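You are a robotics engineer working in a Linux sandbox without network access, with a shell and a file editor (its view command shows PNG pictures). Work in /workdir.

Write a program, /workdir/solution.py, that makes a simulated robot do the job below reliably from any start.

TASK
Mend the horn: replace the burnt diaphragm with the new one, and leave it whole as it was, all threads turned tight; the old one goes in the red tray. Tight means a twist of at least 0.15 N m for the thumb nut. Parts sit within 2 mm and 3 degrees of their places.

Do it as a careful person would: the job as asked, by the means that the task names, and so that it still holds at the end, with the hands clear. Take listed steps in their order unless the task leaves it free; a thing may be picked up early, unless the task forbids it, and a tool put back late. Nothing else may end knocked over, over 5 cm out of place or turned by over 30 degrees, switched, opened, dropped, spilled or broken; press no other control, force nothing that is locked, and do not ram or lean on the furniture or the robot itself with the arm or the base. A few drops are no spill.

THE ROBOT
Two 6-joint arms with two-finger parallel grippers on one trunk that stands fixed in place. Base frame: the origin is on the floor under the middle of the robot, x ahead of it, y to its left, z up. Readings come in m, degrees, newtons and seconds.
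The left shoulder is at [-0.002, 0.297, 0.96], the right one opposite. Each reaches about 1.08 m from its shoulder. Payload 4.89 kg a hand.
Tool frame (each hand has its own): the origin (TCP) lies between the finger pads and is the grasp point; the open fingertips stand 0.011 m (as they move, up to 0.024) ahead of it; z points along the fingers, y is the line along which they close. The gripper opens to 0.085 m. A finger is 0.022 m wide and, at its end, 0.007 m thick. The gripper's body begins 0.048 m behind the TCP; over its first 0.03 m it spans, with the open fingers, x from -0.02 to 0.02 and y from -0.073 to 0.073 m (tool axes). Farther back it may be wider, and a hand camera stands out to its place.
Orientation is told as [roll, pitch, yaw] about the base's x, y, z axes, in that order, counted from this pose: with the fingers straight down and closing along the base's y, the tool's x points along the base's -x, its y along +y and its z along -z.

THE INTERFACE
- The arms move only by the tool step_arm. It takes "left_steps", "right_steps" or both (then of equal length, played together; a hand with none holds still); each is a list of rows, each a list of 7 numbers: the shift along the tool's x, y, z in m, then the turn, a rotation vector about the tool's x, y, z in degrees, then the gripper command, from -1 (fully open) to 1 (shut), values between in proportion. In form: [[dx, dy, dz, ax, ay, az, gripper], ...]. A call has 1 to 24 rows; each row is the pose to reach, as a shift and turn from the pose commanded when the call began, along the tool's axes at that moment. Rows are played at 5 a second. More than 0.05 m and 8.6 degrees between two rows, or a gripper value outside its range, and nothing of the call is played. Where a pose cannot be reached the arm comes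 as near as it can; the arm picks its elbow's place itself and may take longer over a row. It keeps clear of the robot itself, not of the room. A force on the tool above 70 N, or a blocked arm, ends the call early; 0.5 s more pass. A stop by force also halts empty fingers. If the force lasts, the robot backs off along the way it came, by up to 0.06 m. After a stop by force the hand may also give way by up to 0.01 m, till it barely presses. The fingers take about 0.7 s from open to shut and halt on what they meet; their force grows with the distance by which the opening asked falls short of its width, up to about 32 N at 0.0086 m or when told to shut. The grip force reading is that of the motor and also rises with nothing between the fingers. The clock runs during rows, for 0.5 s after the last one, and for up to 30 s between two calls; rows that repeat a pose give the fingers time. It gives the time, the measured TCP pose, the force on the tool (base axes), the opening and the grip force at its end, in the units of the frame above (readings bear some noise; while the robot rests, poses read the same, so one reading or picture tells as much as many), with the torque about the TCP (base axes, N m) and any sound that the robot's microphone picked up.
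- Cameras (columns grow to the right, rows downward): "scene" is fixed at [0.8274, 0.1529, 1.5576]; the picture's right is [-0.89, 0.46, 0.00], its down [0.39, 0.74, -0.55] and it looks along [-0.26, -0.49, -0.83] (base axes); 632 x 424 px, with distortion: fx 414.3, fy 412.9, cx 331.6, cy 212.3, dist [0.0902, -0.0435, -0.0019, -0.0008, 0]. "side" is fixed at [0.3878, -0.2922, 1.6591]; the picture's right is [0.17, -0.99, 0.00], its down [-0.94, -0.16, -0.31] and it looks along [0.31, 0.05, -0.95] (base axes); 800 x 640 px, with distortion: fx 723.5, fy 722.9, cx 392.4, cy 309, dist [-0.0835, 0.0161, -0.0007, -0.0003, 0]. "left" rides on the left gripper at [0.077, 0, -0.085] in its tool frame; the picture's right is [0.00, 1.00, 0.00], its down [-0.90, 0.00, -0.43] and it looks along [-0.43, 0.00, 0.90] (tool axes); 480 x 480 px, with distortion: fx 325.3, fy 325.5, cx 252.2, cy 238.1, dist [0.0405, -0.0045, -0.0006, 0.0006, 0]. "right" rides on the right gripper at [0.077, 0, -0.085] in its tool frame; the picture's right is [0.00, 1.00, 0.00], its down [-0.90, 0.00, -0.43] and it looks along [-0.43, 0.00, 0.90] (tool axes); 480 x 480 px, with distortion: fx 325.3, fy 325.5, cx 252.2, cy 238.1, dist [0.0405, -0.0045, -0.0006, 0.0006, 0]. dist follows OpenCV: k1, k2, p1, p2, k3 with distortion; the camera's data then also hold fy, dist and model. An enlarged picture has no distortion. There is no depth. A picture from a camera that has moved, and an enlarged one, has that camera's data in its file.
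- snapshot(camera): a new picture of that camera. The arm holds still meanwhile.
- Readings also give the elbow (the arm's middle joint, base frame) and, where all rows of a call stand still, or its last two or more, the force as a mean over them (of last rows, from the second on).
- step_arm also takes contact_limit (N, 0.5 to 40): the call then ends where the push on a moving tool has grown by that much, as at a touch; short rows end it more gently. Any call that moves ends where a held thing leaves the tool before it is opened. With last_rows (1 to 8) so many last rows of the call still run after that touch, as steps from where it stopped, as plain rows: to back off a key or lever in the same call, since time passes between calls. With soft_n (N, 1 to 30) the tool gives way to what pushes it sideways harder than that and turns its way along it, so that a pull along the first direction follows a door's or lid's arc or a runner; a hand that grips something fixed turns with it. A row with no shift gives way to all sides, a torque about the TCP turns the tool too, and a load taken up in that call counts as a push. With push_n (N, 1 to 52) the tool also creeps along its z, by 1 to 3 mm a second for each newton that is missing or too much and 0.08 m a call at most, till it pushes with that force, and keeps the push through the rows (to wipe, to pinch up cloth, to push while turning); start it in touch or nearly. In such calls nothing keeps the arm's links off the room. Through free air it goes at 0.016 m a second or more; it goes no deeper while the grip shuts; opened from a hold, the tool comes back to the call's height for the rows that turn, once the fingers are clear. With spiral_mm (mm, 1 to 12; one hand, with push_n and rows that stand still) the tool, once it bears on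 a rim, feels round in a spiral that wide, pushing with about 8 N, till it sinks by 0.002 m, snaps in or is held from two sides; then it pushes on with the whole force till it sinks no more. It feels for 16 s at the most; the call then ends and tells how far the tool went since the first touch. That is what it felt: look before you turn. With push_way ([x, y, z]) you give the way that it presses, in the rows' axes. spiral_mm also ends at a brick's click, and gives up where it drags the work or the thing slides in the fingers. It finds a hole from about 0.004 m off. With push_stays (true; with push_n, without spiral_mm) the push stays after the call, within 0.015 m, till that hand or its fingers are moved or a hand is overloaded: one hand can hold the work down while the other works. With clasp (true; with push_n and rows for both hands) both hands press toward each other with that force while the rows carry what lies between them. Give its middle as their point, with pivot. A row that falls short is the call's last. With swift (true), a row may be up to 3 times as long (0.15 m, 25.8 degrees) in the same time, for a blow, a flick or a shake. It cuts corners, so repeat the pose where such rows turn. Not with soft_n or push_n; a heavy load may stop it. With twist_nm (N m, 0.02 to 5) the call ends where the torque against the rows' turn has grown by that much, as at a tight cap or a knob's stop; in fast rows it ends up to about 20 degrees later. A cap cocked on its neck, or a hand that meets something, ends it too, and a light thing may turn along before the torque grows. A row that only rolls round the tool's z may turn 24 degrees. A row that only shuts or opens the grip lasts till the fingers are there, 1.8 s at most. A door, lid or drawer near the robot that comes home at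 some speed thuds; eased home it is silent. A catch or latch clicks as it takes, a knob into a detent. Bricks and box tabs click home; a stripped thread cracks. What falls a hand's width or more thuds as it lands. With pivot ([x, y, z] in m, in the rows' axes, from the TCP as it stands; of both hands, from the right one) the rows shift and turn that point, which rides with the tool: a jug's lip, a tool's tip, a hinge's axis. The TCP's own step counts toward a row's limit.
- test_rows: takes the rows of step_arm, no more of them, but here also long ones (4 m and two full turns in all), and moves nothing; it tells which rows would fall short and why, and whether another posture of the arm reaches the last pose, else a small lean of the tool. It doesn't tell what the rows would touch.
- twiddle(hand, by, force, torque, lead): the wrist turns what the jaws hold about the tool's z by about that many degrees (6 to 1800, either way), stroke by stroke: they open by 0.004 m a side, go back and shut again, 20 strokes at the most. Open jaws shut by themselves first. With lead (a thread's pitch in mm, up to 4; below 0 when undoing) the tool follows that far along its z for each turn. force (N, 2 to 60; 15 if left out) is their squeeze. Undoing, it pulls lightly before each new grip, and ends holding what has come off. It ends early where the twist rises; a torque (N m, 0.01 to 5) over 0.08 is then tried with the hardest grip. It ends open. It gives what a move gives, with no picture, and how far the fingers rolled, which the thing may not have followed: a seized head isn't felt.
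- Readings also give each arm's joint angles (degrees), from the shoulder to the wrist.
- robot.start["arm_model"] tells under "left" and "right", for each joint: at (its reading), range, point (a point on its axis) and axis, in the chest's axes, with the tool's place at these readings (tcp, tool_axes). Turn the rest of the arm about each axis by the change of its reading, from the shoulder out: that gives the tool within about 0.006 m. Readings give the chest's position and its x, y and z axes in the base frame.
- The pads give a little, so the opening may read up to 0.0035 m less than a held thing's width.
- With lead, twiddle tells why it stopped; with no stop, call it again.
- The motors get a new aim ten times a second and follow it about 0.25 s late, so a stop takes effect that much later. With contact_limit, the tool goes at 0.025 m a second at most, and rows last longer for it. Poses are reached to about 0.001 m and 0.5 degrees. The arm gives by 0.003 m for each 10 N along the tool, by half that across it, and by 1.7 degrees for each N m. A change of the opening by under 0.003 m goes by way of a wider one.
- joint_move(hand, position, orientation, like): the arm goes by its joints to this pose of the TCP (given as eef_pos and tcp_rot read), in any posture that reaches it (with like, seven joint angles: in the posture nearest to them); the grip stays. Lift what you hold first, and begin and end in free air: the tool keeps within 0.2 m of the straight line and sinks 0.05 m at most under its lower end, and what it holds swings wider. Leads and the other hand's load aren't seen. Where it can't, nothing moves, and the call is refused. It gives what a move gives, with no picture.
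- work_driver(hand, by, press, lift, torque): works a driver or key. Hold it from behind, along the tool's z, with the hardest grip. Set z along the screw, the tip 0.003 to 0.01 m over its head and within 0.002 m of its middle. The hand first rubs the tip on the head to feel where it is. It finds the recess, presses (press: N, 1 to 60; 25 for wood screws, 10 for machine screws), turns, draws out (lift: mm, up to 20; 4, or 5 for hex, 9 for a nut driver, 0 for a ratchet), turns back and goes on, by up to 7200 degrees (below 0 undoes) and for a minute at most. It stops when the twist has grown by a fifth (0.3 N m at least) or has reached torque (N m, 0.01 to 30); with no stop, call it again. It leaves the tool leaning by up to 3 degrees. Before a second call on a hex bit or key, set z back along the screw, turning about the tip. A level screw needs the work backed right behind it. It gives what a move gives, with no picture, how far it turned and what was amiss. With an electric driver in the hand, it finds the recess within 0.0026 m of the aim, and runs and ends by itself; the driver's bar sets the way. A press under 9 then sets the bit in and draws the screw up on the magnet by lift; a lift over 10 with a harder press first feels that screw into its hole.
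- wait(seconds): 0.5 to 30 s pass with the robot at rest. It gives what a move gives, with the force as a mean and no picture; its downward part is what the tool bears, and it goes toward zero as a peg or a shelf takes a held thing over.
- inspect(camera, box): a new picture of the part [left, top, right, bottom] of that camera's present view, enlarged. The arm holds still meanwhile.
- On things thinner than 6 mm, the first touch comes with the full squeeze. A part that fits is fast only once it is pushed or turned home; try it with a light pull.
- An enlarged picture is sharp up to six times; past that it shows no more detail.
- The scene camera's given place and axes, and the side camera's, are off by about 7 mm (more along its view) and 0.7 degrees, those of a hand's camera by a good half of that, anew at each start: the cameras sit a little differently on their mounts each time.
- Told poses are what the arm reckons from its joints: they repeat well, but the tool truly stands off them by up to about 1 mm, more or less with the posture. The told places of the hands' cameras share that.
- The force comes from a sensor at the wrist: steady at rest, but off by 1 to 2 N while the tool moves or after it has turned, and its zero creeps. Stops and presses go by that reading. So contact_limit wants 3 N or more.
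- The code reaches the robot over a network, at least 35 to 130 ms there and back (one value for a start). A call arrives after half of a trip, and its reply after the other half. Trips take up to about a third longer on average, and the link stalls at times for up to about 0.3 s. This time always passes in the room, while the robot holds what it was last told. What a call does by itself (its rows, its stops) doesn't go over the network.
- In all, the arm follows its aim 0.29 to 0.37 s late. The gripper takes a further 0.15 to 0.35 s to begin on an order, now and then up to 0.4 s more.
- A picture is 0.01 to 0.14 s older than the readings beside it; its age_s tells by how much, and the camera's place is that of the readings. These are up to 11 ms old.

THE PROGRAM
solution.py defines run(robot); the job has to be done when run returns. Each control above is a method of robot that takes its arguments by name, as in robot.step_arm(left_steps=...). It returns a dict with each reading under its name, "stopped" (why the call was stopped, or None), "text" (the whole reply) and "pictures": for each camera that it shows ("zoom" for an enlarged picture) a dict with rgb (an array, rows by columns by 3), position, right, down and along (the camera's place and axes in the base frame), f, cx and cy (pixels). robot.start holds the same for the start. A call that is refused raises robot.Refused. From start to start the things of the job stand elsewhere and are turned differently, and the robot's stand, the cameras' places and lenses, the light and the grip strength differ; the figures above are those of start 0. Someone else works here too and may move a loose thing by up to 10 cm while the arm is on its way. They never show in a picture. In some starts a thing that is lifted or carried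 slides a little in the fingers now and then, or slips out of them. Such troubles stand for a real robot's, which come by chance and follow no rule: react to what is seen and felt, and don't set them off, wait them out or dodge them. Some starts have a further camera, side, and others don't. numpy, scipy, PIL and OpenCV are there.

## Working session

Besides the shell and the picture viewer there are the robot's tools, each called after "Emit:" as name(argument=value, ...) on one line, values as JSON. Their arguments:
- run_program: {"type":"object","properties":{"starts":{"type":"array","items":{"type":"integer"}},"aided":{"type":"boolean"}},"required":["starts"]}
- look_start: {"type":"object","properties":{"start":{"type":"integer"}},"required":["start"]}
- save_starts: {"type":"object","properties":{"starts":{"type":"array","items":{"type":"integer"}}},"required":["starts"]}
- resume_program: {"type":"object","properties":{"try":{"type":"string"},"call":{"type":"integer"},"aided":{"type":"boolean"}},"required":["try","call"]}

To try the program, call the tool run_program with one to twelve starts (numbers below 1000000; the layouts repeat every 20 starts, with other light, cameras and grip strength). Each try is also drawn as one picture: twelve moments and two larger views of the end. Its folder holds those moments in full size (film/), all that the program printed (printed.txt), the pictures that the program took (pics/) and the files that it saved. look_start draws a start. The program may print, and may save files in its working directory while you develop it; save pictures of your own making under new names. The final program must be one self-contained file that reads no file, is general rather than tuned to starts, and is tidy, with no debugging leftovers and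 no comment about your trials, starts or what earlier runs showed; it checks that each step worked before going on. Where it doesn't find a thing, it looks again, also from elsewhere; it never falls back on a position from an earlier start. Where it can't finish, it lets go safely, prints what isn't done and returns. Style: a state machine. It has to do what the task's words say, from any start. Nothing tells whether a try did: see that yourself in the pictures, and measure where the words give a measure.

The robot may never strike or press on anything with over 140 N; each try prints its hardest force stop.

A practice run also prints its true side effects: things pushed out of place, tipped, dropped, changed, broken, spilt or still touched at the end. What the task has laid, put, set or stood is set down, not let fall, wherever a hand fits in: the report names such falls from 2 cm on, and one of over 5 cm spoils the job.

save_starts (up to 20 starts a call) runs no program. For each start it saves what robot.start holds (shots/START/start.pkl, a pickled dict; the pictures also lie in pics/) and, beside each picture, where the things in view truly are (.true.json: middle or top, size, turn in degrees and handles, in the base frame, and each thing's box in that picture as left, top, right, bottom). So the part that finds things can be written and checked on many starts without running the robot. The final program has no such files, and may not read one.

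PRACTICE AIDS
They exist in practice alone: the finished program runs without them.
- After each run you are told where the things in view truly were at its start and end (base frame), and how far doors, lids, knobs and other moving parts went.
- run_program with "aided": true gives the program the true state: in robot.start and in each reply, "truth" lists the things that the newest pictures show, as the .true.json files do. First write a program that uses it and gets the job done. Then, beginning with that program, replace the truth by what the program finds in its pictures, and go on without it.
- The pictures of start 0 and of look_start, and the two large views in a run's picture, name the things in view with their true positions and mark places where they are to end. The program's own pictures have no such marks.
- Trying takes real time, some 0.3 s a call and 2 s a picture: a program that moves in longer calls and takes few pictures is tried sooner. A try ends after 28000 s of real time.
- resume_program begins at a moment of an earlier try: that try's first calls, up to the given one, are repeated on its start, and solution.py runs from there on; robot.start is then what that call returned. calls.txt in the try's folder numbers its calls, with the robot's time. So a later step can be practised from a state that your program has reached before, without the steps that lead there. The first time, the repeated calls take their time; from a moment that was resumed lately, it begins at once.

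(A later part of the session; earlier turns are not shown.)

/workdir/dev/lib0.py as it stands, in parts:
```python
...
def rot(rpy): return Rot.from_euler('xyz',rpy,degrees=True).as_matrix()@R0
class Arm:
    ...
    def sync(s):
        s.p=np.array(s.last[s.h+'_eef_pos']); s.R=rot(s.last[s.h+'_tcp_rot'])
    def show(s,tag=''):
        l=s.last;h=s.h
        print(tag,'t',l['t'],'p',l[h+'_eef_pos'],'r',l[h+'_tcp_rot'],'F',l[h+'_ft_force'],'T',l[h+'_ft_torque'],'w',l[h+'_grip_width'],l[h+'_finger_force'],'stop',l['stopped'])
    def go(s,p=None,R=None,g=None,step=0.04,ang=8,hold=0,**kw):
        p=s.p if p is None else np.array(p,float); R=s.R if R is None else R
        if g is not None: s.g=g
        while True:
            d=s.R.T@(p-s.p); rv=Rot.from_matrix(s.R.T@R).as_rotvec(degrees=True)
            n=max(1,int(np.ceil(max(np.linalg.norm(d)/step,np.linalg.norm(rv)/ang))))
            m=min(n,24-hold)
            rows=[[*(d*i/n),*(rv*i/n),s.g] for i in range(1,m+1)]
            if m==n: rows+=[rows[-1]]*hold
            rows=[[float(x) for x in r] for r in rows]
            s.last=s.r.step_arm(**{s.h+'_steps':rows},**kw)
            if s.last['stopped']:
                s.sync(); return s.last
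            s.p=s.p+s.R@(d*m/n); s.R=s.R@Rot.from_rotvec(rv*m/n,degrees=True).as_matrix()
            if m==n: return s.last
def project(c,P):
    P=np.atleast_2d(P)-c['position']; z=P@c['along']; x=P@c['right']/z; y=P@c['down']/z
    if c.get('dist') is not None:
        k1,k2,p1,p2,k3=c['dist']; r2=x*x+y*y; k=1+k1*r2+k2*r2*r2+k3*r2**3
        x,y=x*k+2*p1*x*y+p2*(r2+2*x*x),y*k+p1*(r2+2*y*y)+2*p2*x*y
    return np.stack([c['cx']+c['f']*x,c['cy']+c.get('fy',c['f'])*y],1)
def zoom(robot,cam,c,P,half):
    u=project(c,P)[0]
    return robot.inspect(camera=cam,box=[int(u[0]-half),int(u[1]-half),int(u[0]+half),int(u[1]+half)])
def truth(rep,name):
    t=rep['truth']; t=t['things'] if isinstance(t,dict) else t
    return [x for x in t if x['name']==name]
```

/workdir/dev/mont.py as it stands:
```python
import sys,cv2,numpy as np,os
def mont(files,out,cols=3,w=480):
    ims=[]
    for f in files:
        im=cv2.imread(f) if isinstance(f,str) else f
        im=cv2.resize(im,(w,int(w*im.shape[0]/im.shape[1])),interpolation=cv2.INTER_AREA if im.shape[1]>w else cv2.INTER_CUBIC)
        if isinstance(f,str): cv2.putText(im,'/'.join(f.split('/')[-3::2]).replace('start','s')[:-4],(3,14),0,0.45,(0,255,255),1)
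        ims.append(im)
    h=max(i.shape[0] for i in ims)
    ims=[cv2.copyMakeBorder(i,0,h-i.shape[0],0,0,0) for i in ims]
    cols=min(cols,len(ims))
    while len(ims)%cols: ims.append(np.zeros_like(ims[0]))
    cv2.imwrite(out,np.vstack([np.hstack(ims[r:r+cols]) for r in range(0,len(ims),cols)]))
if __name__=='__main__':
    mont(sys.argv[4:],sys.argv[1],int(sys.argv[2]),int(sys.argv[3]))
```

```bash
cd /workdir; R=$(ls -d runs/* | tail -1); cut -c1-900 $R/printed.txt; python3 dev/mont.py pics/m.png 4 360 $(ls $R/pics/*.png | grep -v 000_)
```

```text
 t 2.6 p [0.7004, -0.258, 0.8997] r [-0.1, 0.0, -0.1] F [0.2, 0.5, -0.3] T [-0.06, 0.02, 0.0] w 0.0403 0.0 stop None
 t 6.5 p [0.7006, -0.2582, 0.8301] r [0.0, -0.2, -0.1] F [0.2, -0.5, 0.3] T [0.07, 0.03, 0.02] w 0.0403 0.0 stop None
   >> t: 71.1 | right_eef_pos: [0.7009, -0.2572, 0.8326] | right_tcp_rot: [-0.3, -0.1, -0.4] | right_ft_force: [-0.3, 0.2, 0.3] | right_mean force: [-0.27, 0.44, 0.13] | right_ft_torque: [-0.02, -0.03, 0.0] | right_grip_width: 0.0356 | right_finger_force: 0.0 | right_joint angles: [2.7, 33.8, 0.0, 93.7, 127.6, 90.3, 3.1] | fingers rolled: -720.0 | strokes: 6
['left_mean force', 'right_mean force', 'fingers rolled', 'strokes']
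[{'name': 'thumb nut', 'centre': [0.676, -0.178, 0.803], 'size': [0.024, 0.024, 0.032], 'yaw': -73.0, 'tilt': 0, 'foot_top_z': [0.787, 0.819]}, {'name': 'thumb nut', 'centre': [0.7, -0.258, 0.805], 'size': [0.024, 0.024, 0.032], 'yaw': -74.0, 'tilt': 0, 'foot_top_z': [0.789, 0.821]}] [{'name': 'horn driver', 'centre': [0.688, -0.218, 0.76], 'size': [0.156, 0.156, 0.081], 'yaw': -73.0, 'tilt': 0, 'foot_top_z': [0.72, 0.801]}]
   >> t: 135.5 | right_eef_pos: [0.7003, -0.2573, 0.8347] | right_tcp_rot: [-1.1, 0.0, -0.8] | right_ft_force: [-0.1, 0.3, 0.4] | right_mean force: [-0.19, 0.27, 0.4] | right_ft_torque: [-0.04, -0.03, 0.01] | right_grip_width: 0.0356 | right_finger_force: 0.1 | right_joint angles: [3.0, 33.7, 0.0, 93.4, 127.1, 91.1, 3.8] | fingers rolled: -720.0 | strokes: 6
[{'name': 'thumb nut', 'centre': [0.676, -0.178, 0.803], 'size': [0.024, 0.024, 0.032], 'yaw': -73.0, 'tilt': 0, 'foot_top_z': [0.787, 0.819]}, {'name': 'thumb nut', 'centre': [0.7, -0.258, 0.807], 'size': [0.024, 0.024, 0.032], 'yaw': -76.0, 'tilt': 0, 'foot_top_z': [0.791, 0.823]}] [{'name': 'horn driver', 'centre': [0.688, -0.218, 0.76], 'size': [0.156, 0.156, 0.081], 'yaw': -73.0, 'tilt': 0, 'foot_top_z': [0.72, 0.801]}]
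   >> t: 201.7 | right_eef_pos: [0.7014, -0.2573, 0.8362] | right_tcp_rot: [-1.3, -0.2, -0.7] | right_ft_force: [-0.7, -0.8, 0.0] | right_mean force: [-0.76, -0.71, 0.02] | right_ft_torque: [0.09, -0.11, 0.02] | right_grip_width: 0.0356 | right_finger_force: 0.0 | right_joint angles: [3.0, 33.7, 0.0, 93.3, 127.1, 91.3, 3.8] | fingers rolled: -720.0 | strokes: 6
[{'name': 'thumb nut', 'centre': [0.676, -0.178, 0.803], 'size': [0.024, 0.024, 0.032], 'yaw': -73.0, 'tilt': 0, 'foot_top_z': [0.787, 0.819]}, {'name': 'thumb nut', 'centre': [0.7, -0.258, 0.809], 'size': [0.024, 0.024, 0.032], 'yaw': -76.0, 'tilt': 0, 'foot_top_z': [0.793, 0.825]}] [{'name': 'horn driver', 'centre': [0.688, -0.218, 0.76], 'size': [0.156, 0.156, 0.081], 'yaw': -73.0, 'tilt': 0, 'foot_top_z': [0.72, 0.801]}]
   >> t: 256.4 | right_eef_pos: [0.7013, -0.257, 0.8425] | right_tcp_rot: [-0.5, 0.6, 54.8] | right_ft_force: [1.3, 2.1, -1.4] | right_ft_torque: [-0.33, 0.16, 0.0] | right_grip_width: 0.0232 | right_finger_force: 31.9 | right_joint angles: [2.9, 33.1, 0.0, 93.1, 126.2, 90.8, -51.9] | fingers rolled: -418.0 | strokes: 7 | stopped: it has come off its thread and is still held
[{'name': 'thumb nut', 'centre': [0.676, -0.178, 0.803], 'size': [0.024, 0.024, 0.032], 'yaw': -73.0, 'tilt': 0, 'foot_top_z': [0.787, 0.819]}, {'name': 'thumb nut', 'centre': [0.701, -0.258, 0.814], 'size': [0.024, 0.024, 0.032], 'yaw': -81.0, 'tilt': 1, 'foot_top_z': [0.798, 0.83]}] [{'name': 'horn driver', 'centre': [0.688, -0.218, 0.76], 'size': [0.156, 0.156, 0.081], 'yaw': -73.0, 'tilt': 0, 'foot_top_z': [0.72, 0.801]}]
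 t 258.5 p [0.7013, -0.257, 0.8726] r [-0.5, 0.6, 54.8] F [-0.1, -0.2, -0.2] T [0.02, -0.03, 0.0] w 0.0232 31.5 stop None
[{'name': 'thumb nut', 'centre': [0.676, -0.178, 0.803], 'size': [0.024, 0.024, 0.032], 'yaw': -73.0, 'tilt': 0, 'foot_top_z': [0.787, 0.819]}, {'name': 'thumb nut', 'centre': [0.701, -0.258, 0.844], 'size': [0.024, 0.024, 0.032], 'yaw': -81.0, 'tilt': 1, 'foot_top_z': [0.828, 0.86]}] [{'name': 'horn driver', 'centre': [0.688, -0.218, 0.76], 'size': [0.156, 0.156, 0.081], 'yaw': -73.0, 'tilt': 0, 'foot_top_z': [0.72, 0.801]}]
```

View /workdir/pics/m.png

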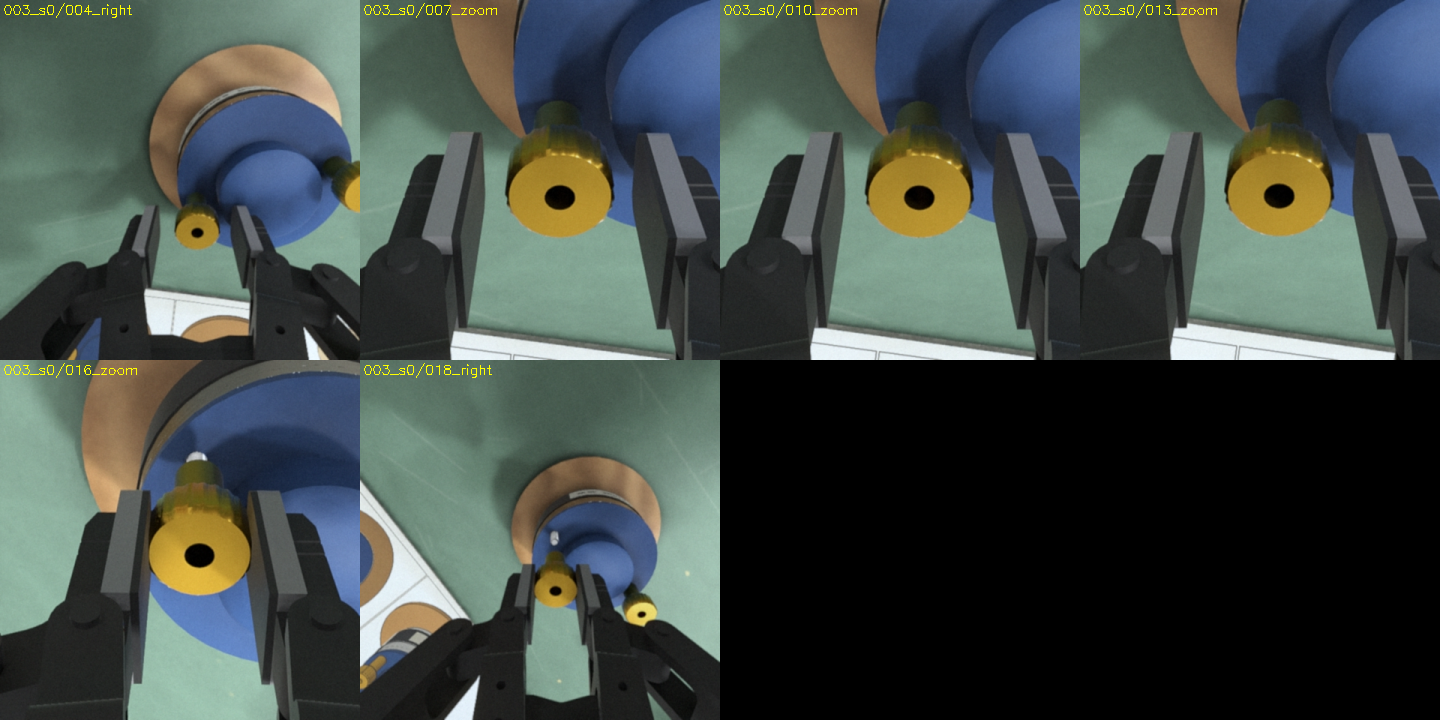

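```bash
cd /workdir; ls runs; cat runs/003_start0/calls.txt; cat dev/lib0.py > solution.py; cat >> solution.py <<'E'
def G(w): return 1-2*w/0.085
def brief(r): 
    print('   >>',' | '.join(l for l in r['text'].split('\n') if not l.startswith(('left_','chest','right_elbow','right_mean'))))
def tr(r,*names):
    for n in names:
        for t in truth(r,n): print('      ',n,t['centre'],t['size'],t['yaw'],t['tilt'],t['foot_top_z'])
def run(robot):
    a=Arm(robot,'right'); a.g=1
    H=np.array([0.688,-0.218]); N=np.array([0.676,-0.178])
    a.go([0.62,-0.36,0.8726],rot([0,0,0]))
    a.go([0.62,-0.36,0.772]); a.show()
    a.go([0.62,-0.36,0.755],step=0.001,contact_limit=3); brief(a.last)
    a.go(g=G(0.04),hold=3); a.show()
    r=robot.snapshot(camera='right'); tr(r,'thumb nut')
    a.go([0.62,-0.36,0.88])
    r=robot.snapshot(camera='right'); tr(r,'thumb nut')
    a.go([*N,0.88]); a.go([*N,0.83],hold=2)
    for k in range(3):
        r=robot.twiddle(hand='right',by=-1800,lead=-1.0); brief(r); a.last=r
        if a.last['right_grip_width']<0.026: break
    a.sync(); a.g=1
    a.go(a.p+[0,0,0.03],contact_limit=5); a.show()
    a.go([0.70,-0.36,0.8726],rot([0,0,0]))
    a.go([0.70,-0.36,0.772]); a.show()
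    a.go([0.70,-0.36,0.755],step=0.001,contact_limit=3); brief(a.last)
    a.go(g=G(0.04),hold=3); a.show()
    a.go([0.70,-0.36,0.88])
    r=robot.snapshot(camera='right'); tr(r,'thumb nut')
    a.go([*H,0.88],rot([0,0,17]),g=-1)
    r=robot.snapshot(camera='right'); c=r['pictures']['right']
    r=zoom(robot,'right',c,[*H,0.79],110); tr(r,'back cover','horn driver')
    a.go([*H,0.83],g=G(0.066),hold=3); 
    a.go([*H,0.809],hold=2,contact_limit=4); a.show()
    a.go(g=1,hold=4); a.show()
    r=robot.snapshot(camera='right')
    a.go([*H,0.84],step=0.005,contact_limit=15); a.show()
    r=robot.wait(seconds=0.5); brief(r)
    r=robot.snapshot(camera='right'); tr(r,'back cover','burnt diaphragm')
E
```

```text
002_start0
003_start0
1 2.6 s step_arm
2 6.5 s step_arm
3 6.6 s snapshot
4 71.1 s twiddle
5 71.2 s inspect
6 135.5 s twiddle
7 135.6 s inspect
8 201.7 s twiddle
9 201.8 s inspect
10 256.4 s twiddle
11 256.6 s inspect
12 258.5 s step_arm
13 258.6 s snapshot
```

Emit:
resume_program(try="003_start0", call=13, aided=true)

```text
start 0: the program ran to its end; ended at 507 s after 29 calls; force stops 0; side effects: hd cover is still touched; picture: runs/004_start0/film.png
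truly, at the start (base frame, m): horn driver middle [0.688, -0.218, 0.76], turned -73.0 degrees; new diaphragm middle [0.744, -0.06, 0.729], turned 29.0 degrees; back cover middle [0.688, -0.218, 0.794], turned -73.0 degrees; thumb nut middle [0.676, -0.178, 0.803], turned -73.0 degrees; thumb nut middle [0.7, -0.258, 0.803], turned -73.0 degrees; tray top [0.658, -0.492, 0.724], turned -64.0 degrees; electric cross screwdriver middle [0.717, 0.214, 0.879], turned 0.0 degrees; way bar (green end pushed in: it drives in; red: o middle [0.717, 0.209, 0.828], slid to 0.005 (shut -0.005, open 0.005); electric cross screwdriver shaft middle [0.717, 0.215, 0.775], turned to 0.0 degrees (shut 0.0, open 360.0); cross screwdriver middle [0.801, 0.215, 0.821], turned 0.0 degrees; red tray middle [0.658, -0.492, 0.732], turned -64.0 degrees; tool block middle [0.76, 0.215, 0.755], turned 0.0 degrees; woofer screw middle [0.575, 0.309, 0.742], turned -90.0 degrees; dome tweeter middle [0.658, 0.312, 0.734], turned -90.0 degrees
truly, at the end (base frame, m): horn driver middle [0.688, -0.218, 0.76], turned -73.0 degrees; new diaphragm middle [0.744, -0.06, 0.729], turned 29.0 degrees; back cover middle [0.689, -0.218, 0.817], turned -73.0 degrees; thumb nut middle [0.7, -0.36, 0.736], turned 68.0 degrees; thumb nut middle [0.62, -0.36, 0.736], turned -136.0 degrees; tray top [0.658, -0.492, 0.724], turned -64.0 degrees; leaflet middle [0.964, -0.227, 0.853], turned -100.0 degrees; electric cross screwdriver middle [0.717, 0.214, 0.879], turned 0.0 degrees; red tray middle [0.658, -0.492, 0.732], turned -64.0 degrees; way bar (green end pushed in: it drives in; red: o middle [0.717, 0.209, 0.828], slid to 0.005 (shut -0.005, open 0.005); electric cross screwdriver shaft middle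 [0.717, 0.215, 0.775], turned to 0.0 degrees (shut 0.0, open 360.0); cross screwdriver middle [0.801, 0.215, 0.821], turned 0.0 degrees; tool block middle [0.76, 0.215, 0.755], turned 0.0 degrees; woofer screw middle [0.575, 0.309, 0.742], turned -90.0 degrees; dome tweeter middle [0.658, 0.312, 0.734], turned -90.0 degrees
truly, parts that move: way bar (green end pushed in: it drives in; red: o slides from -5 (shut) to 5 (open) mm: 5 at the start, 5 to 5 on the way, 5 at the end; electric cross screwdriver shaft turns from 0 (shut) to 360 (open) degrees: 0 at the start, 0 to 0 on the way, 0 at the end
 0.0, 93.1, 126.6, 89.9, -150.5] | fingers rolled: -900.0 | strokes: 6
   >> t: 486.0 | right_eef_pos: [0.6768, -0.1774, 0.837] | right_tcp_rot: [0.7, 0.7, 57.4] | right_ft_force: [1.8, 2.3, -0.2] | right_ft_torque: [-0.36, 0.25, 0.03] | right_grip_width: 0.0356 | right_finger_force: 0.0 | right_joint angles: [9.8, 33.9, 0.0, 92.3, 125.3, 90.1, -47.6] | fingers rolled: -617.0 | strokes: 6
 t 488.0 p [0.6764, -0.1773, 0.8673] r [0.6, 0.7, 57.4] F [-0.2, -0.1, -1.2] T [0.01, -0.04, -0.03] w 0.0236 32.1 stop None
 t 491.6 p [0.7003, -0.3598, 0.7723] r [-0.1, 0.0, -0.1] F [-2.4, -2.8, 0.0] T [0.43, -0.34, 0.0] w 0.0236 31.9 stop None
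   >> t: 493.1 | right_eef_pos: [0.7003, -0.3598, 0.7703] | right_tcp_rot: [0.0, 0.1, -0.1] | right_ft_force: [0.2, 0.6, 0.5] | right_ft_torque: [-0.08, 0.03, 0.0] | right_grip_width: 0.0236 | right_finger_force: 31.9 | right_joint angles: [-6.6, 37.6, 0.0, 98.9, 136.4, 90.0, -6.5] | right joints allow a turn about the tool's z of: [180.0, -160.0] | stopped in row 5 (right hand): the force on the tool changed by as much as was asked; the commanded pose now lies on the row's line, as far along as the tool got
 t 495.1 p [0.7003, -0.3598, 0.7703] r [0.0, 0.1, -0.1] F [0.3, 1.0, 0.3] T [-0.14, 0.04, 0.01] w 0.0396 0.0 stop None
       thumb nut [0.7, -0.36, 0.736] [0.024, 0.024, 0.032] 68.0 0 [0.72, 0.752]
       thumb nut [0.62, -0.36, 0.736] [0.024, 0.024, 0.032] -136.0 0 [0.72, 0.752]
       back cover [0.688, -0.218, 0.794] [0.102, 0.102, 0.022] -73.0 0 [0.783, 0.805]
       horn driver [0.688, -0.218, 0.76] [0.156, 0.156, 0.081] -73.0 0 [0.72, 0.801]
 t 501.7 p [0.6869, -0.2181, 0.8172] r [0.1, -0.1, 17.0] F [-1.4, 0.7, -0.1] T [-0.02, -0.15, -0.01] w 0.0655 0.0 stop stopped in row 1 (right hand): the force on the tool changed by as much as was asked; the commanded pose now lies on the row's line, as far along as the tool got
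 t 504.0 p [0.6874, -0.2182, 0.8182] r [0.1, -0.1, 17.0] F [-0.8, 0.2, 0.1] T [0.01, -0.11, -0.03] w 0.056 31.3 stop None
 t 505.8 p [0.6879, -0.2184, 0.8415] r [0.1, -0.1, 16.9] F [0.2, -0.5, -1.1] T [0.06, 0.03, -0.04] w 0.056 31.0 stop None
   >> t: 506.9 | right_eef_pos: [0.688, -0.2184, 0.841] | right_tcp_rot: [0.1, -0.1, 16.9] | right_ft_force: [0.4, -0.8, -1.2] | right_ft_torque: [0.12, 0.07, -0.03] | right_grip_width: 0.056 | right_finger_force: 31.1 | right_joint angles: [6.0, 32.9, 0.0, 93.7, 126.8, 89.9, -10.9]
       back cover [0.689, -0.218, 0.817] [0.102, 0.102, 0.022] -73.0 0 [0.806, 0.828]
```

```bash
cd /workdir; R=$(ls -d runs/* | tail -1); echo $R; cut -c1-700 $R/printed.txt; tail -3 $R/calls.txt; python3 dev/mont.py pics/m.png 4 360 $(ls $R/pics/*.png | grep -v 000_ | tail -8)
```

```text
runs/004_start0
 t 262.1 p [0.6204, -0.3596, 0.7725] r [0.0, 0.2, 0.2] F [-1.6, -2.0, 0.7] T [0.31, -0.24, -0.01] w 0.0232 32.2 stop None
   >> t: 264.8 | right_eef_pos: [0.6206, -0.3602, 0.7646] | right_tcp_rot: [0.0, 0.3, 0.2] | right_ft_force: [0.6, -0.3, 0.9] | right_ft_torque: [0.05, 0.08, 0.03] | right_grip_width: 0.0232 | right_finger_force: 31.4 | right_joint angles: [-7.6, 31.0, 0.0, 113.1, 143.8, 90.0, -7.9] | right joints allow a turn about the tool's z of: [180.0, -160.0] | stopped in row 10 (right hand): the force on the tool changed by as much as was asked; the commanded pose now lies on the row's line, as far along as the tool got
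 t 266.9 p [0.6206, -0.3602, 0.7646] r [0.0, 0.3, 0.2] F [0.9, -0.3, 1.2] T [0.04, 0.12, 0.02] w 0.0403 0.1 stop None
       thumb nut [0.676, -0.178, 0.803] [0.024, 0.024, 0.032] -73.0 0 [0.787, 0.819]
       thumb nut [0.62, -0.36, 0.736] [0.024, 0.024, 0.032] -136.0 0 [0.72, 0.752]
       thumb nut [0.676, -0.178, 0.803] [0.024, 0.024, 0.032] -73.0 0 [0.787, 0.819]
       thumb nut [0.62, -0.36, 0.736] [0.024, 0.024, 0.032] -136.0 0 [0.72, 0.752]
   >> t: 340.2 | right_eef_pos: [0.6759, -0.1774, 0.8322] | right_tcp_rot: [-0.6, 0.5, 160.1] | right_ft_force: [3.5, 4.5, -1.9] | right_ft_torque: [-0.68, 0.47, 0.02] | right_grip_width: 0.0353 | right_finger_force: 0.0 | right_joint angles: [9.7, 33.7, 0.0, 94.2, 128.6, 89.7, -150.4] | fingers rolled: -880.0 | strokes: 6
   >> t: 415.9 | right_eef_pos: [0.6762, -0.1775, 0.8357] | right_tcp_rot: [0.1, -0.3, 160.3] | right_ft_force: [2.8, 4.6, -1.5] | right_ft_torque: [-0.7, 0.35, 0.02] | right_grip_width: 0.0356 | right_finger_force: 0.0 | right_joint angles: [9.8, 33.7, 0.0, 93.1, 126.6, 89.9, -150.5] | fingers rolled: -900.0 | strokes: 6
   >> t: 486.0 | right_eef_pos: [0.6768, -0.1774, 0.837] | right_tcp_rot: [0.7, 0.7, 57.4] | right_ft_force: [1.8, 2.3, -0.2] | right_ft_torque: [-0.36, 0.25, 0.03] | right_grip_width: 0.0356 | right_finger_force: 0.0 | right_joint angles: [9.8, 33.9, 0.0, 92.3, 125.3, 90.1, -47.6] | fingers rolled: -617.0 | strokes: 6
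 t 488.0 p [0.6764, -0.1773, 0.8673] r [0.6, 0.7, 57.4] F [-0.2, -0.1, -1.2] T [0.01, -0.04, -0.03] w 0.0236 32.1 stop None
 t 491.6 p [0.7003, -0.3598, 0.7723] r [-0.1, 0.0, -0.1] F [-2.4, -2.8, 0.0] T [0.43, -0.34, 0.0] w 0.0236 31.9 stop None
   >> t: 493.1 | right_eef_pos: [0.7003, -0.3598, 0.7703] | right_tcp_rot: [0.0, 0.1, -0.1] | right_ft_force: [0.2, 0.6, 0.5] | right_ft_torque: [-0.08, 0.03, 0.0] | right_grip_width: 0.0236 | right_finger_force: 31.9 | right_joint angles: [-6.6, 37.6, 0.0, 98.9, 136.4, 90.0, -6.5] | right joints allow a turn about the tool's z of: [180.0, -160.0] | stopped in row 5 (right hand): the force on the tool changed by as much as was asked; the commanded pose now lies on the row's line, as far along as the tool got
 t 495.1 p [0.7003, -0.3598, 0.7703] r [0.0, 0.1, -0.1] F [0.3, 1.0, 0.3] T [-0.14, 0.04, 0.01] w 0.0396 0.0 stop None
       thumb nut [0.7, -0.36, 0.736] [0.024, 0.024, 0.032] 68.0 0 [0.72, 0.752]
       thumb nut [0.62, -0.36, 0.736] [0.024, 0.024, 0.032] -136.0 0 [0.72, 0.752]
       back cover [0.688, -0.218, 0.794] [0.102, 0.102, 0.022] -73.0 0 [0.783, 0.805]
       horn driver [0.688, -0.218, 0.76] [0.156, 0.156, 0.081] -73.0 0 [0.72, 0.801]
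 t 501.7 p [0.6869, -0.2181, 0.8172] r [0.1, -0.1, 17.0] F [-1.4, 0.7, -0.1] T [-0.02, -0.15, -0.01] w 0.0655 0.0 stop stopped in row 1 (right hand): the force on the tool changed by as much as was asked; the commanded pose now lies on the row's line, as far along as the tool got
 t 504.0 p [0.6874, -0.2182, 0.8182] r [0.1, -0.1, 17.0] F [-0.8, 0.2, 0.1] T [0.01, -0.11, -0.03] w 0.056 31.3 stop None
 t 505.8 p [0.6879, -0.2184, 0.8415] r [0.1, -0.1, 16.9] F [0.2, -0.5, -1.1] T [0.06, 0.03, -0.04] w 0.056 31.0 stop None
   >> t: 506.9 | right_eef_pos: [0.688, -0.2184, 0.841] | right_tcp_rot: [0.1, -0.1, 16.9] | right_ft_force: [0.4, -0.8, -1.2] | right_ft_torque: [0.12, 0.07, -0.03] | right_grip_width: 0.056 | right_finger_force: 31.1 | right_joint angles: [6.0, 32.9, 0.0, 93.7, 126.8, 89.9, -10.9]
       back cover [0.689, -0.218, 0.817] [0.102, 0.102, 0.022] -73.0 0 [0.806, 0.828]
40 505.8 s step_arm
41 506.9 s wait
42 507.0 s snapshot
```

View /workdir/pics/m.png

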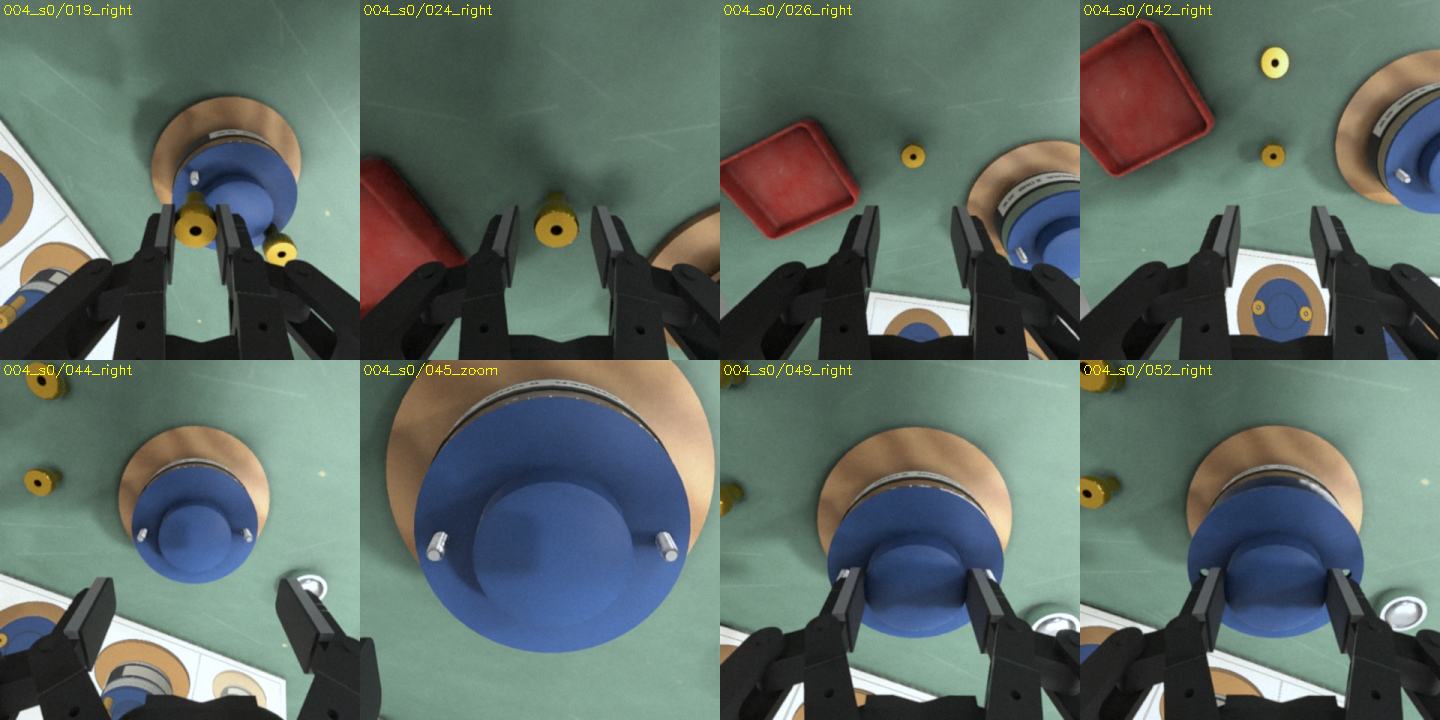

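```bash
cd /workdir; cat >> dev/lib0.py <<'E'
def G(w): return 1-2*w/0.085
def brief(r): 
    print('   >>',' | '.join(l for l in r['text'].split('\n') if not l.startswith(('left_','chest','right_elbow','right_mean','right_joint','right joints'))))
def tr(r,*names):
    for n in names:
        for t in truth(r,n): print('      ',n,t['centre'],t['size'],t['yaw'],t['tilt'],t['foot_top_z'])
def look(robot,P,half,*names):
    r=robot.snapshot(camera='right'); c=r['pictures']['right']
    r=zoom(robot,'right',c,P,half); tr(r,*names); return r
E
cat dev/lib0.py > solution.py; cat >> solution.py <<'E'
def run(robot):
    a=Arm(robot,'right'); a.g=1
    H=np.array([0.688,-0.218]); C=np.array([0.58,-0.08])
    a.go([*H,0.87]); a.go([*C,0.87]); a.go([*C,0.765]); 
    a.go([*C,0.745],step=0.001,contact_limit=3); brief(a.last)
    a.go(g=-1,hold=3); a.go([*C,0.80])
    look(robot,[*C,0.73],115,'back cover')
    a.go([*C,0.88]); a.go([*H,0.86])
    look(robot,[*H,0.79],115,'burnt diaphragm','horn driver')
    a.go([H[0]-0.04,H[1],0.85],rot([0,-35,0]))
    look(robot,[*H,0.79],115)
    a.go([*H,0.86],rot([0,0,-73]))
    look(robot,[*H,0.79],115)
    a.go([*H,0.83],g=G(0.06),hold=2)
    a.go([*H,0.800],step=0.002,contact_limit=3); brief(a.last)
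    a.go(a.p+[0,0,0.003]); a.go(g=1,hold=3); brief(a.last)
    look(robot,[*H,0.79],115)
    a.go([*H,0.83],step=0.003,contact_limit=20); brief(a.last)
    look(robot,[*H,0.80],115,'burnt diaphragm')
    T=np.array([0.658,-0.492])
    a.go([*H,0.86]); a.go([*T,0.86],rot([0,0,26])); a.go([*T,0.765]);
    a.go([*T,0.735],step=0.0015,contact_limit=3); brief(a.last)
    a.go(g=G(0.06),hold=3); a.go([*T,0.82])
    look(robot,[*T,0.73],115,'burnt diaphragm')
    a.go([*T,0.88]); a.go([*H,0.88],rot([0,0,17]),g=-1); a.go([*H,0.85])
    look(robot,[*H,0.78],115)
    a.go([H[0]-0.04,H[1],0.85],rot([0,-35,0]))
    look(robot,[*H,0.79],115)
E
```

```text
(no output)
```

Emit:
resume_program(try="004_start0", call=42, aided=true)

```text
start 0: the program crashed; ended at 521 s after 15 calls; force stops 0; side effects: none; picture: runs/005_start0/film.png
truly, at the start (base frame, m): horn driver middle [0.688, -0.218, 0.76], turned -73.0 degrees; new diaphragm middle [0.744, -0.06, 0.729], turned 29.0 degrees; back cover middle [0.688, -0.218, 0.794], turned -73.0 degrees; thumb nut middle [0.676, -0.178, 0.803], turned -73.0 degrees; thumb nut middle [0.7, -0.258, 0.803], turned -73.0 degrees; tray top [0.658, -0.492, 0.724], turned -64.0 degrees; electric cross screwdriver middle [0.717, 0.214, 0.879], turned 0.0 degrees; way bar (green end pushed in: it drives in; red: o middle [0.717, 0.209, 0.828], slid to 0.005 (shut -0.005, open 0.005); electric cross screwdriver shaft middle [0.717, 0.215, 0.775], turned to 0.0 degrees (shut 0.0, open 360.0); cross screwdriver middle [0.801, 0.215, 0.821], turned 0.0 degrees; red tray middle [0.658, -0.492, 0.732], turned -64.0 degrees; tool block middle [0.76, 0.215, 0.755], turned 0.0 degrees; woofer screw middle [0.575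, 0.309, 0.742], turned -90.0 degrees; dome tweeter middle [0.658, 0.312, 0.734], turned -90.0 degrees
truly, at the end (base frame, m): horn driver middle [0.688, -0.218, 0.76], turned -73.0 degrees; new diaphragm middle [0.744, -0.06, 0.729], turned 29.0 degrees; back cover middle [0.589, -0.085, 0.731], turned -73.0 degrees; thumb nut middle [0.7, -0.36, 0.736], turned 68.0 degrees; thumb nut middle [0.62, -0.36, 0.736], turned -136.0 degrees; burnt diaphragm middle [0.688, -0.218, 0.787], turned -73.0 degrees; tray top [0.658, -0.492, 0.724], turned -64.0 degrees; electric cross screwdriver middle [0.717, 0.214, 0.879], turned 0.0 degrees; way bar (green end pushed in: it drives in; red: o middle [0.717, 0.209, 0.828], slid to 0.005 (shut -0.005, open 0.005); leaflet middle [0.964, -0.227, 0.853], turned -100.0 degrees; red tray middle [0.658, -0.492, 0.732], turned -64.0 degrees; electric cross screwdriver shaft middle [0.717, 0.215, 0.775], turned to 0.0 degrees (shut 0.0, open 360.0); cross screwdriver middle [0.801, 0.215, 0.821], turned 0.0 degrees; tool block middle [0.76, 0.215, 0.755], turned 0.0 degrees; woofer screw middle [0.575, 0.309, 0.742], turned -90.0 degrees; dome tweeter middle [0.658, 0.312, 0.734], turned -90.0 degrees
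truly, parts that move: way bar (green end pushed in: it drives in; red: o slides from -5 (shut) to 5 (open) mm: 5 at the start, 5 to 5 on the way, 5 at the end; electric cross screwdriver shaft turns from 0 (shut) to 360 (open) degrees: 0 at the start, 0 to 0 on the way, 0 at the end
   >> t: 512.2 | right_eef_pos: [0.5898, -0.0929, 0.8472] | right_tcp_rot: [0.1, -0.1, 16.9] | right_ft_force: [-0.2, -0.2, -1.6] | right_ft_torque: [0.03, -0.03, 0.0] | right_grip_width: 0.056 | right_finger_force: 32.0 | right hand out of reach, approached as far as the arm can: row 4 (row 4: the arm would meet the other arm; short by 0.004 m and 0.0 degrees)
       back cover [0.589, -0.085, 0.731] [0.102, 0.102, 0.022] -73.0 0 [0.72, 0.742]
       burnt diaphragm [0.688, -0.218, 0.787] [0.046, 0.046, 0.019] -73.0 0 [0.778, 0.797]
       horn driver [0.688, -0.218, 0.76] [0.156, 0.156, 0.081] -73.0 0 [0.72, 0.801]
Traceback (most recent call last):
  File "solution.py", line 61, in run
    look(robot,[*H,0.79],115)
    ~~~~^^^^^^^^^^^^^^^^^^^^^
  File "solution.py", line 50, in look
    r=zoom(robot,'right',c,P,half); tr(r,*names); return r
  File "solution.py", line 38, in zoom
    return robot.inspect(camera=cam,box=[int(u[0]-half),int(u[1]-half),int(u[0]+half),int(u[1]+half)])
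           ~~~~~~~~~~~~~^^^^^^^^^^^^^^^^^^^^^^^^^^^^^^^^^^^^^^^^^^^^^^^^^^^^^^^^^^^^^^^^^^^^^^^^^^^^^^
Refused: -19 is not a number from 0 to 480
```

```bash
cd /workdir; R=$(ls -d runs/* | tail -1); echo $R; cut -c1-500 $R/printed.txt; tail -1 $R/calls.txt; python3 dev/mont.py pics/m.png 3 480 $(ls $R/pics/*zoom.png | tail -9)
```

```text
runs/005_start0
   >> t: 512.2 | right_eef_pos: [0.5898, -0.0929, 0.8472] | right_tcp_rot: [0.1, -0.1, 16.9] | right_ft_force: [-0.2, -0.2, -1.6] | right_ft_torque: [0.03, -0.03, 0.0] | right_grip_width: 0.056 | right_finger_force: 32.0 | right hand out of reach, approached as far as the arm can: row 4 (row 4: the arm would meet the other arm; short by 0.004 m and 0.0 degrees)
       back cover [0.589, -0.085, 0.731] [0.102, 0.102, 0.022] -73.0 0 [0.72, 0.742]
       burnt diaphragm [0.688, -0.218, 0.787] [0.046, 0.046, 0.019] -73.0 0 [0.778, 0.797]
       horn driver [0.688, -0.218, 0.76] [0.156, 0.156, 0.081] -73.0 0 [0.72, 0.801]
Traceback (most recent call last):
  File "solution.py", line 61, in run
    look(robot,[*H,0.79],115)
    ~~~~^^^^^^^^^^^^^^^^^^^^^
  File "solution.py", line 50, in look
    r=zoom(robot,'right',c,P,half); tr(r,*names); return r
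  File "solution.py", line 38, in zoom
    return robot.inspect(camera=cam,box=[int(u[0]-half),int(u[1]-half),int(u[0]+half),int(u[1]+half)])
           ~~~~~~~~~~~~~^^^^^^^^^^^^^^^^^^^^^^^^^^^^^^^^^^^^^^^^^^^^^^^^^^^^^^^^^^^^^^^^^^^^^^^^^^^^^^
Refused: -19 is not a number from 0 to 480
56 520.6 s snapshot
```

View /workdir/pics/m.png

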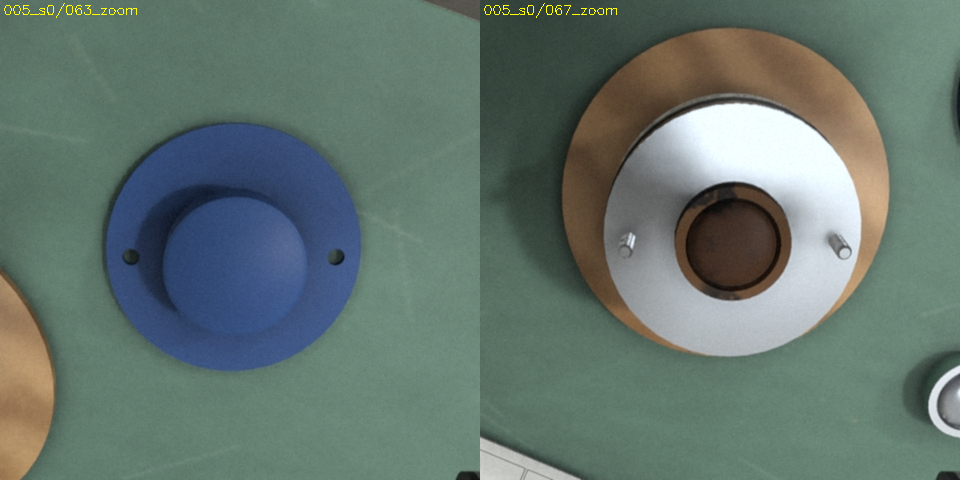

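```bash
cd /workdir; python3 - <<'E'
s=open('dev/lib0.py').read()
s=s.replace("u=project(c,P)[0]\n","u=np.clip(project(c,P)[0],half,479-half)\n")
s=s.replace("            if s.last['stopped']:","            if 'out of reach' in s.last['text']: print(s.last['text'].split('\\n')[-1], [k for k in s.last if k not in s.r.start], s.last['stopped'])\n            if s.last['stopped']:")
open('dev/lib0.py','w').write(s)
E
cat dev/lib0.py > solution.py; cat >> solution.py <<'E'
def run(robot):
    l=Arm(robot,'left'); l.go([0.35,0.45,1.1])
    a=Arm(robot,'right'); a.g=1
    H=np.array([0.688,-0.218]); C=np.array([0.60,-0.08])
    a.go([*H,0.87]); a.go([*C,0.87]); a.go([*C,0.765]); 
    a.go([*C,0.745],step=0.001,contact_limit=3); brief(a.last)
    a.go(g=-1,hold=3); a.go([*C,0.80])
    look(robot,[*C,0.73],115,'back cover')
    a.go([*C,0.88]); a.go([*H,0.86])
    a.go([H[0]-0.04,H[1],0.83],rot([0,-35,0]))
    look(robot,[*H,0.79],115)
    a.go([*H,0.86],rot([0,0,-73]))
    look(robot,[*H,0.79],115)
    a.go([*H,0.82],g=G(0.06),hold=2)
    a.go([*H,0.795],step=0.002,contact_limit=3); brief(a.last)
    a.go(a.p+[0,0,0.003]); a.go(g=1,hold=3); brief(a.last)
    look(robot,[*H,0.79],115)
    a.go([*H,0.83],step=0.003,contact_limit=20); brief(a.last)
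    look(robot,[*H,0.80],115,'burnt diaphragm')
    T=np.array([0.658,-0.492])
    a.go([*H,0.86]); a.go([*T,0.86],rot([0,0,26])); a.go([*T,0.765]);
    a.go([*T,0.735],step=0.0015,contact_limit=3); brief(a.last)
    a.go(g=G(0.06),hold=3); a.go([*T,0.82])
    look(robot,[*T,0.73],115,'burnt diaphragm')
    a.go([*T,0.88]); a.go([*H,0.88],rot([0,0,17]),g=-1); a.go([*H,0.85])
    look(robot,[*H,0.78],115)
    a.go([H[0]-0.04,H[1],0.83],rot([0,-35,0]))
    look(robot,[*H,0.79],115)
    D=np.array([0.744,-0.06])
    a.go([*H,0.88],rot([0,0,0])); a.go([*D,0.88]); a.go([*D,0.76],g=G(0.06))
    a.go([*D,0.748],hold=1); a.go(g=1,hold=3); brief(a.last)
    a.go([*D,0.87]); a.go([*H,0.87],rot([0,0,-73])); a.go([*H,0.822])
    look(robot,[*H,0.79],115,'new diaphragm')
E
```

```text
(no output)
```

Emit:
resume_program(try="004_start0", call=42, aided=true)

```text
start 0: the program ran to its end; ended at 571 s after 52 calls; force stops 0; side effects: hd new is still touched; picture: runs/006_start0/film.png
truly, at the start (base frame, m): horn driver middle [0.688, -0.218, 0.76], turned -73.0 degrees; new diaphragm middle [0.744, -0.06, 0.729], turned 29.0 degrees; back cover middle [0.688, -0.218, 0.794], turned -73.0 degrees; thumb nut middle [0.676, -0.178, 0.803], turned -73.0 degrees; thumb nut middle [0.7, -0.258, 0.803], turned -73.0 degrees; tray top [0.658, -0.492, 0.724], turned -64.0 degrees; electric cross screwdriver middle [0.717, 0.214, 0.879], turned 0.0 degrees; way bar (green end pushed in: it drives in; red: o middle [0.717, 0.209, 0.828], slid to 0.005 (shut -0.005, open 0.005); electric cross screwdriver shaft middle [0.717, 0.215, 0.775], turned to 0.0 degrees (shut 0.0, open 360.0); cross screwdriver middle [0.801, 0.215, 0.821], turned 0.0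 degrees; red tray middle [0.658, -0.492, 0.732], turned -64.0 degrees; tool block middle [0.76, 0.215, 0.755], turned 0.0 degrees; woofer screw middle [0.575, 0.309, 0.742], turned -90.0 degrees; dome tweeter middle [0.658, 0.312, 0.734], turned -90.0 degrees
truly, at the end (base frame, m): horn driver middle [0.688, -0.218, 0.76], turned -73.0 degrees; new diaphragm middle [0.687, -0.221, 0.803], turned -44.0 degrees; back cover middle [0.601, -0.08, 0.731], turned -73.0 degrees; thumb nut middle [0.7, -0.36, 0.736], turned 68.0 degrees; thumb nut middle [0.62, -0.36, 0.736], turned -136.0 degrees; burnt diaphragm middle [0.658, -0.492, 0.733], turned 26.0 degrees; tray top [0.658, -0.492, 0.724], turned -64.0 degrees; leaflet middle [0.964, -0.227, 0.853], turned -100.0 degrees; red tray middle [0.658, -0.492, 0.732], turned -64.0 degrees; way bar (green end pushed in: it drives in; red: o middle [0.717, 0.209, 0.828], slid to 0.005 (shut -0.005, open 0.005); electric cross screwdriver shaft middle [0.717, 0.215, 0.775], turned to 0.0 degrees (shut 0.0, open 360.0); electric cross screwdriver middle [0.717, 0.214, 0.879], turned 0.0 degrees; screw block middle [0.575, 0.36, 0.73], turned -90.0 degrees; woofer screw middle [0.575, 0.309, 0.742], turned -90.0 degrees; tool block middle [0.76, 0.215, 0.755], turned 0.0 degrees; cross screwdriver middle [0.801, 0.215, 0.821], turned 0.0 degrees
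truly, parts that move: way bar (green end pushed in: it drives in; red: o slides from -5 (shut) to 5 (open) mm: 5 at the start, 5 to 5 on the way, 5 at the end; electric cross screwdriver shaft turns from 0 (shut) to 360 (open) degrees: 0 at the start, 0 to 0 on the way, 0 at the end
   >> t: 517.6 | right_eef_pos: [0.6002, -0.0803, 0.755] | right_tcp_rot: [0.1, -0.1, 17.0] | right_ft_force: [0.1, 0.6, -0.6] | right_ft_torque: [-0.04, -0.04, 0.02] | right_grip_width: 0.056 | right_finger_force: 31.5 | stopped in row 13 (right hand): the force on the tool changed by as much as was asked; the commanded pose now lies on the row's line, as far along as the tool got
       back cover [0.601, -0.08, 0.731] [0.102, 0.102, 0.022] -73.0 0 [0.72, 0.742]
   >> t: 533.4 | right_eef_pos: [0.6879, -0.2175, 0.8029] | right_tcp_rot: [0.1, -0.2, -72.9] | right_ft_force: [0.4, -0.7, 0.9] | right_ft_torque: [0.07, 0.08, 0.0] | right_grip_width: 0.0605 | right_finger_force: 0.1 | stopped in row 12 (right hand): the force on the tool changed by as much as was asked; the commanded pose now lies on the row's line, as far along as the tool got
   >> t: 536.2 | right_eef_pos: [0.6881, -0.2175, 0.806] | right_tcp_rot: [0.1, -0.2, -72.9] | right_ft_force: [-0.2, 0.0, 0.4] | right_ft_torque: [0.0, -0.06, -0.02] | right_grip_width: 0.0461 | right_finger_force: 31.6
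   >> t: 539.0 | right_eef_pos: [0.6886, -0.218, 0.8296] | right_tcp_rot: [0.1, -0.2, -72.9] | right_ft_force: [0.7, -0.1, -0.7] | right_ft_torque: [0.02, 0.1, -0.01] | right_grip_width: 0.0461 | right_finger_force: 31.8
       burnt diaphragm [0.688, -0.218, 0.811] [0.046, 0.046, 0.019] -73.0 0 [0.801, 0.821]
   >> t: 547.6 | right_eef_pos: [0.6583, -0.4921, 0.752] | right_tcp_rot: [-0.1, 0.3, 25.7] | right_ft_force: [0.0, 0.2, 0.1] | right_ft_torque: [-0.02, 0.0, -0.02] | right_grip_width: 0.0461 | right_finger_force: 31.4 | stopped in row 11 (right hand): the force on the tool changed by as much as was asked; the commanded pose now lies on the row's line, as far along as the tool got
       burnt diaphragm [0.658, -0.492, 0.733] [0.046, 0.046, 0.019] 26.0 0 [0.724, 0.743]
   >> t: 565.1 | right_eef_pos: [0.7416, -0.0596, 0.7502] | right_tcp_rot: [0.1, -0.2, 0.3] | right_ft_force: [-1.2, -0.2, 0.5] | right_ft_torque: [0.05, -0.16, -0.01] | right_grip_width: 0.0455 | right_finger_force: 31.7
       new diaphragm [0.687, -0.221, 0.803] [0.046, 0.046, 0.019] -44.0 0 [0.793, 0.812]
```

```bash
cd /workdir; R=$(ls -d runs/* | tail -1); echo $R;  tail -1 $R/calls.txt; python3 dev/mont.py pics/m.png 3 480 $(ls $R/pics/*zoom.png | tail -9)
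```

```text
runs/006_start0
94 570.8 s inspect
```

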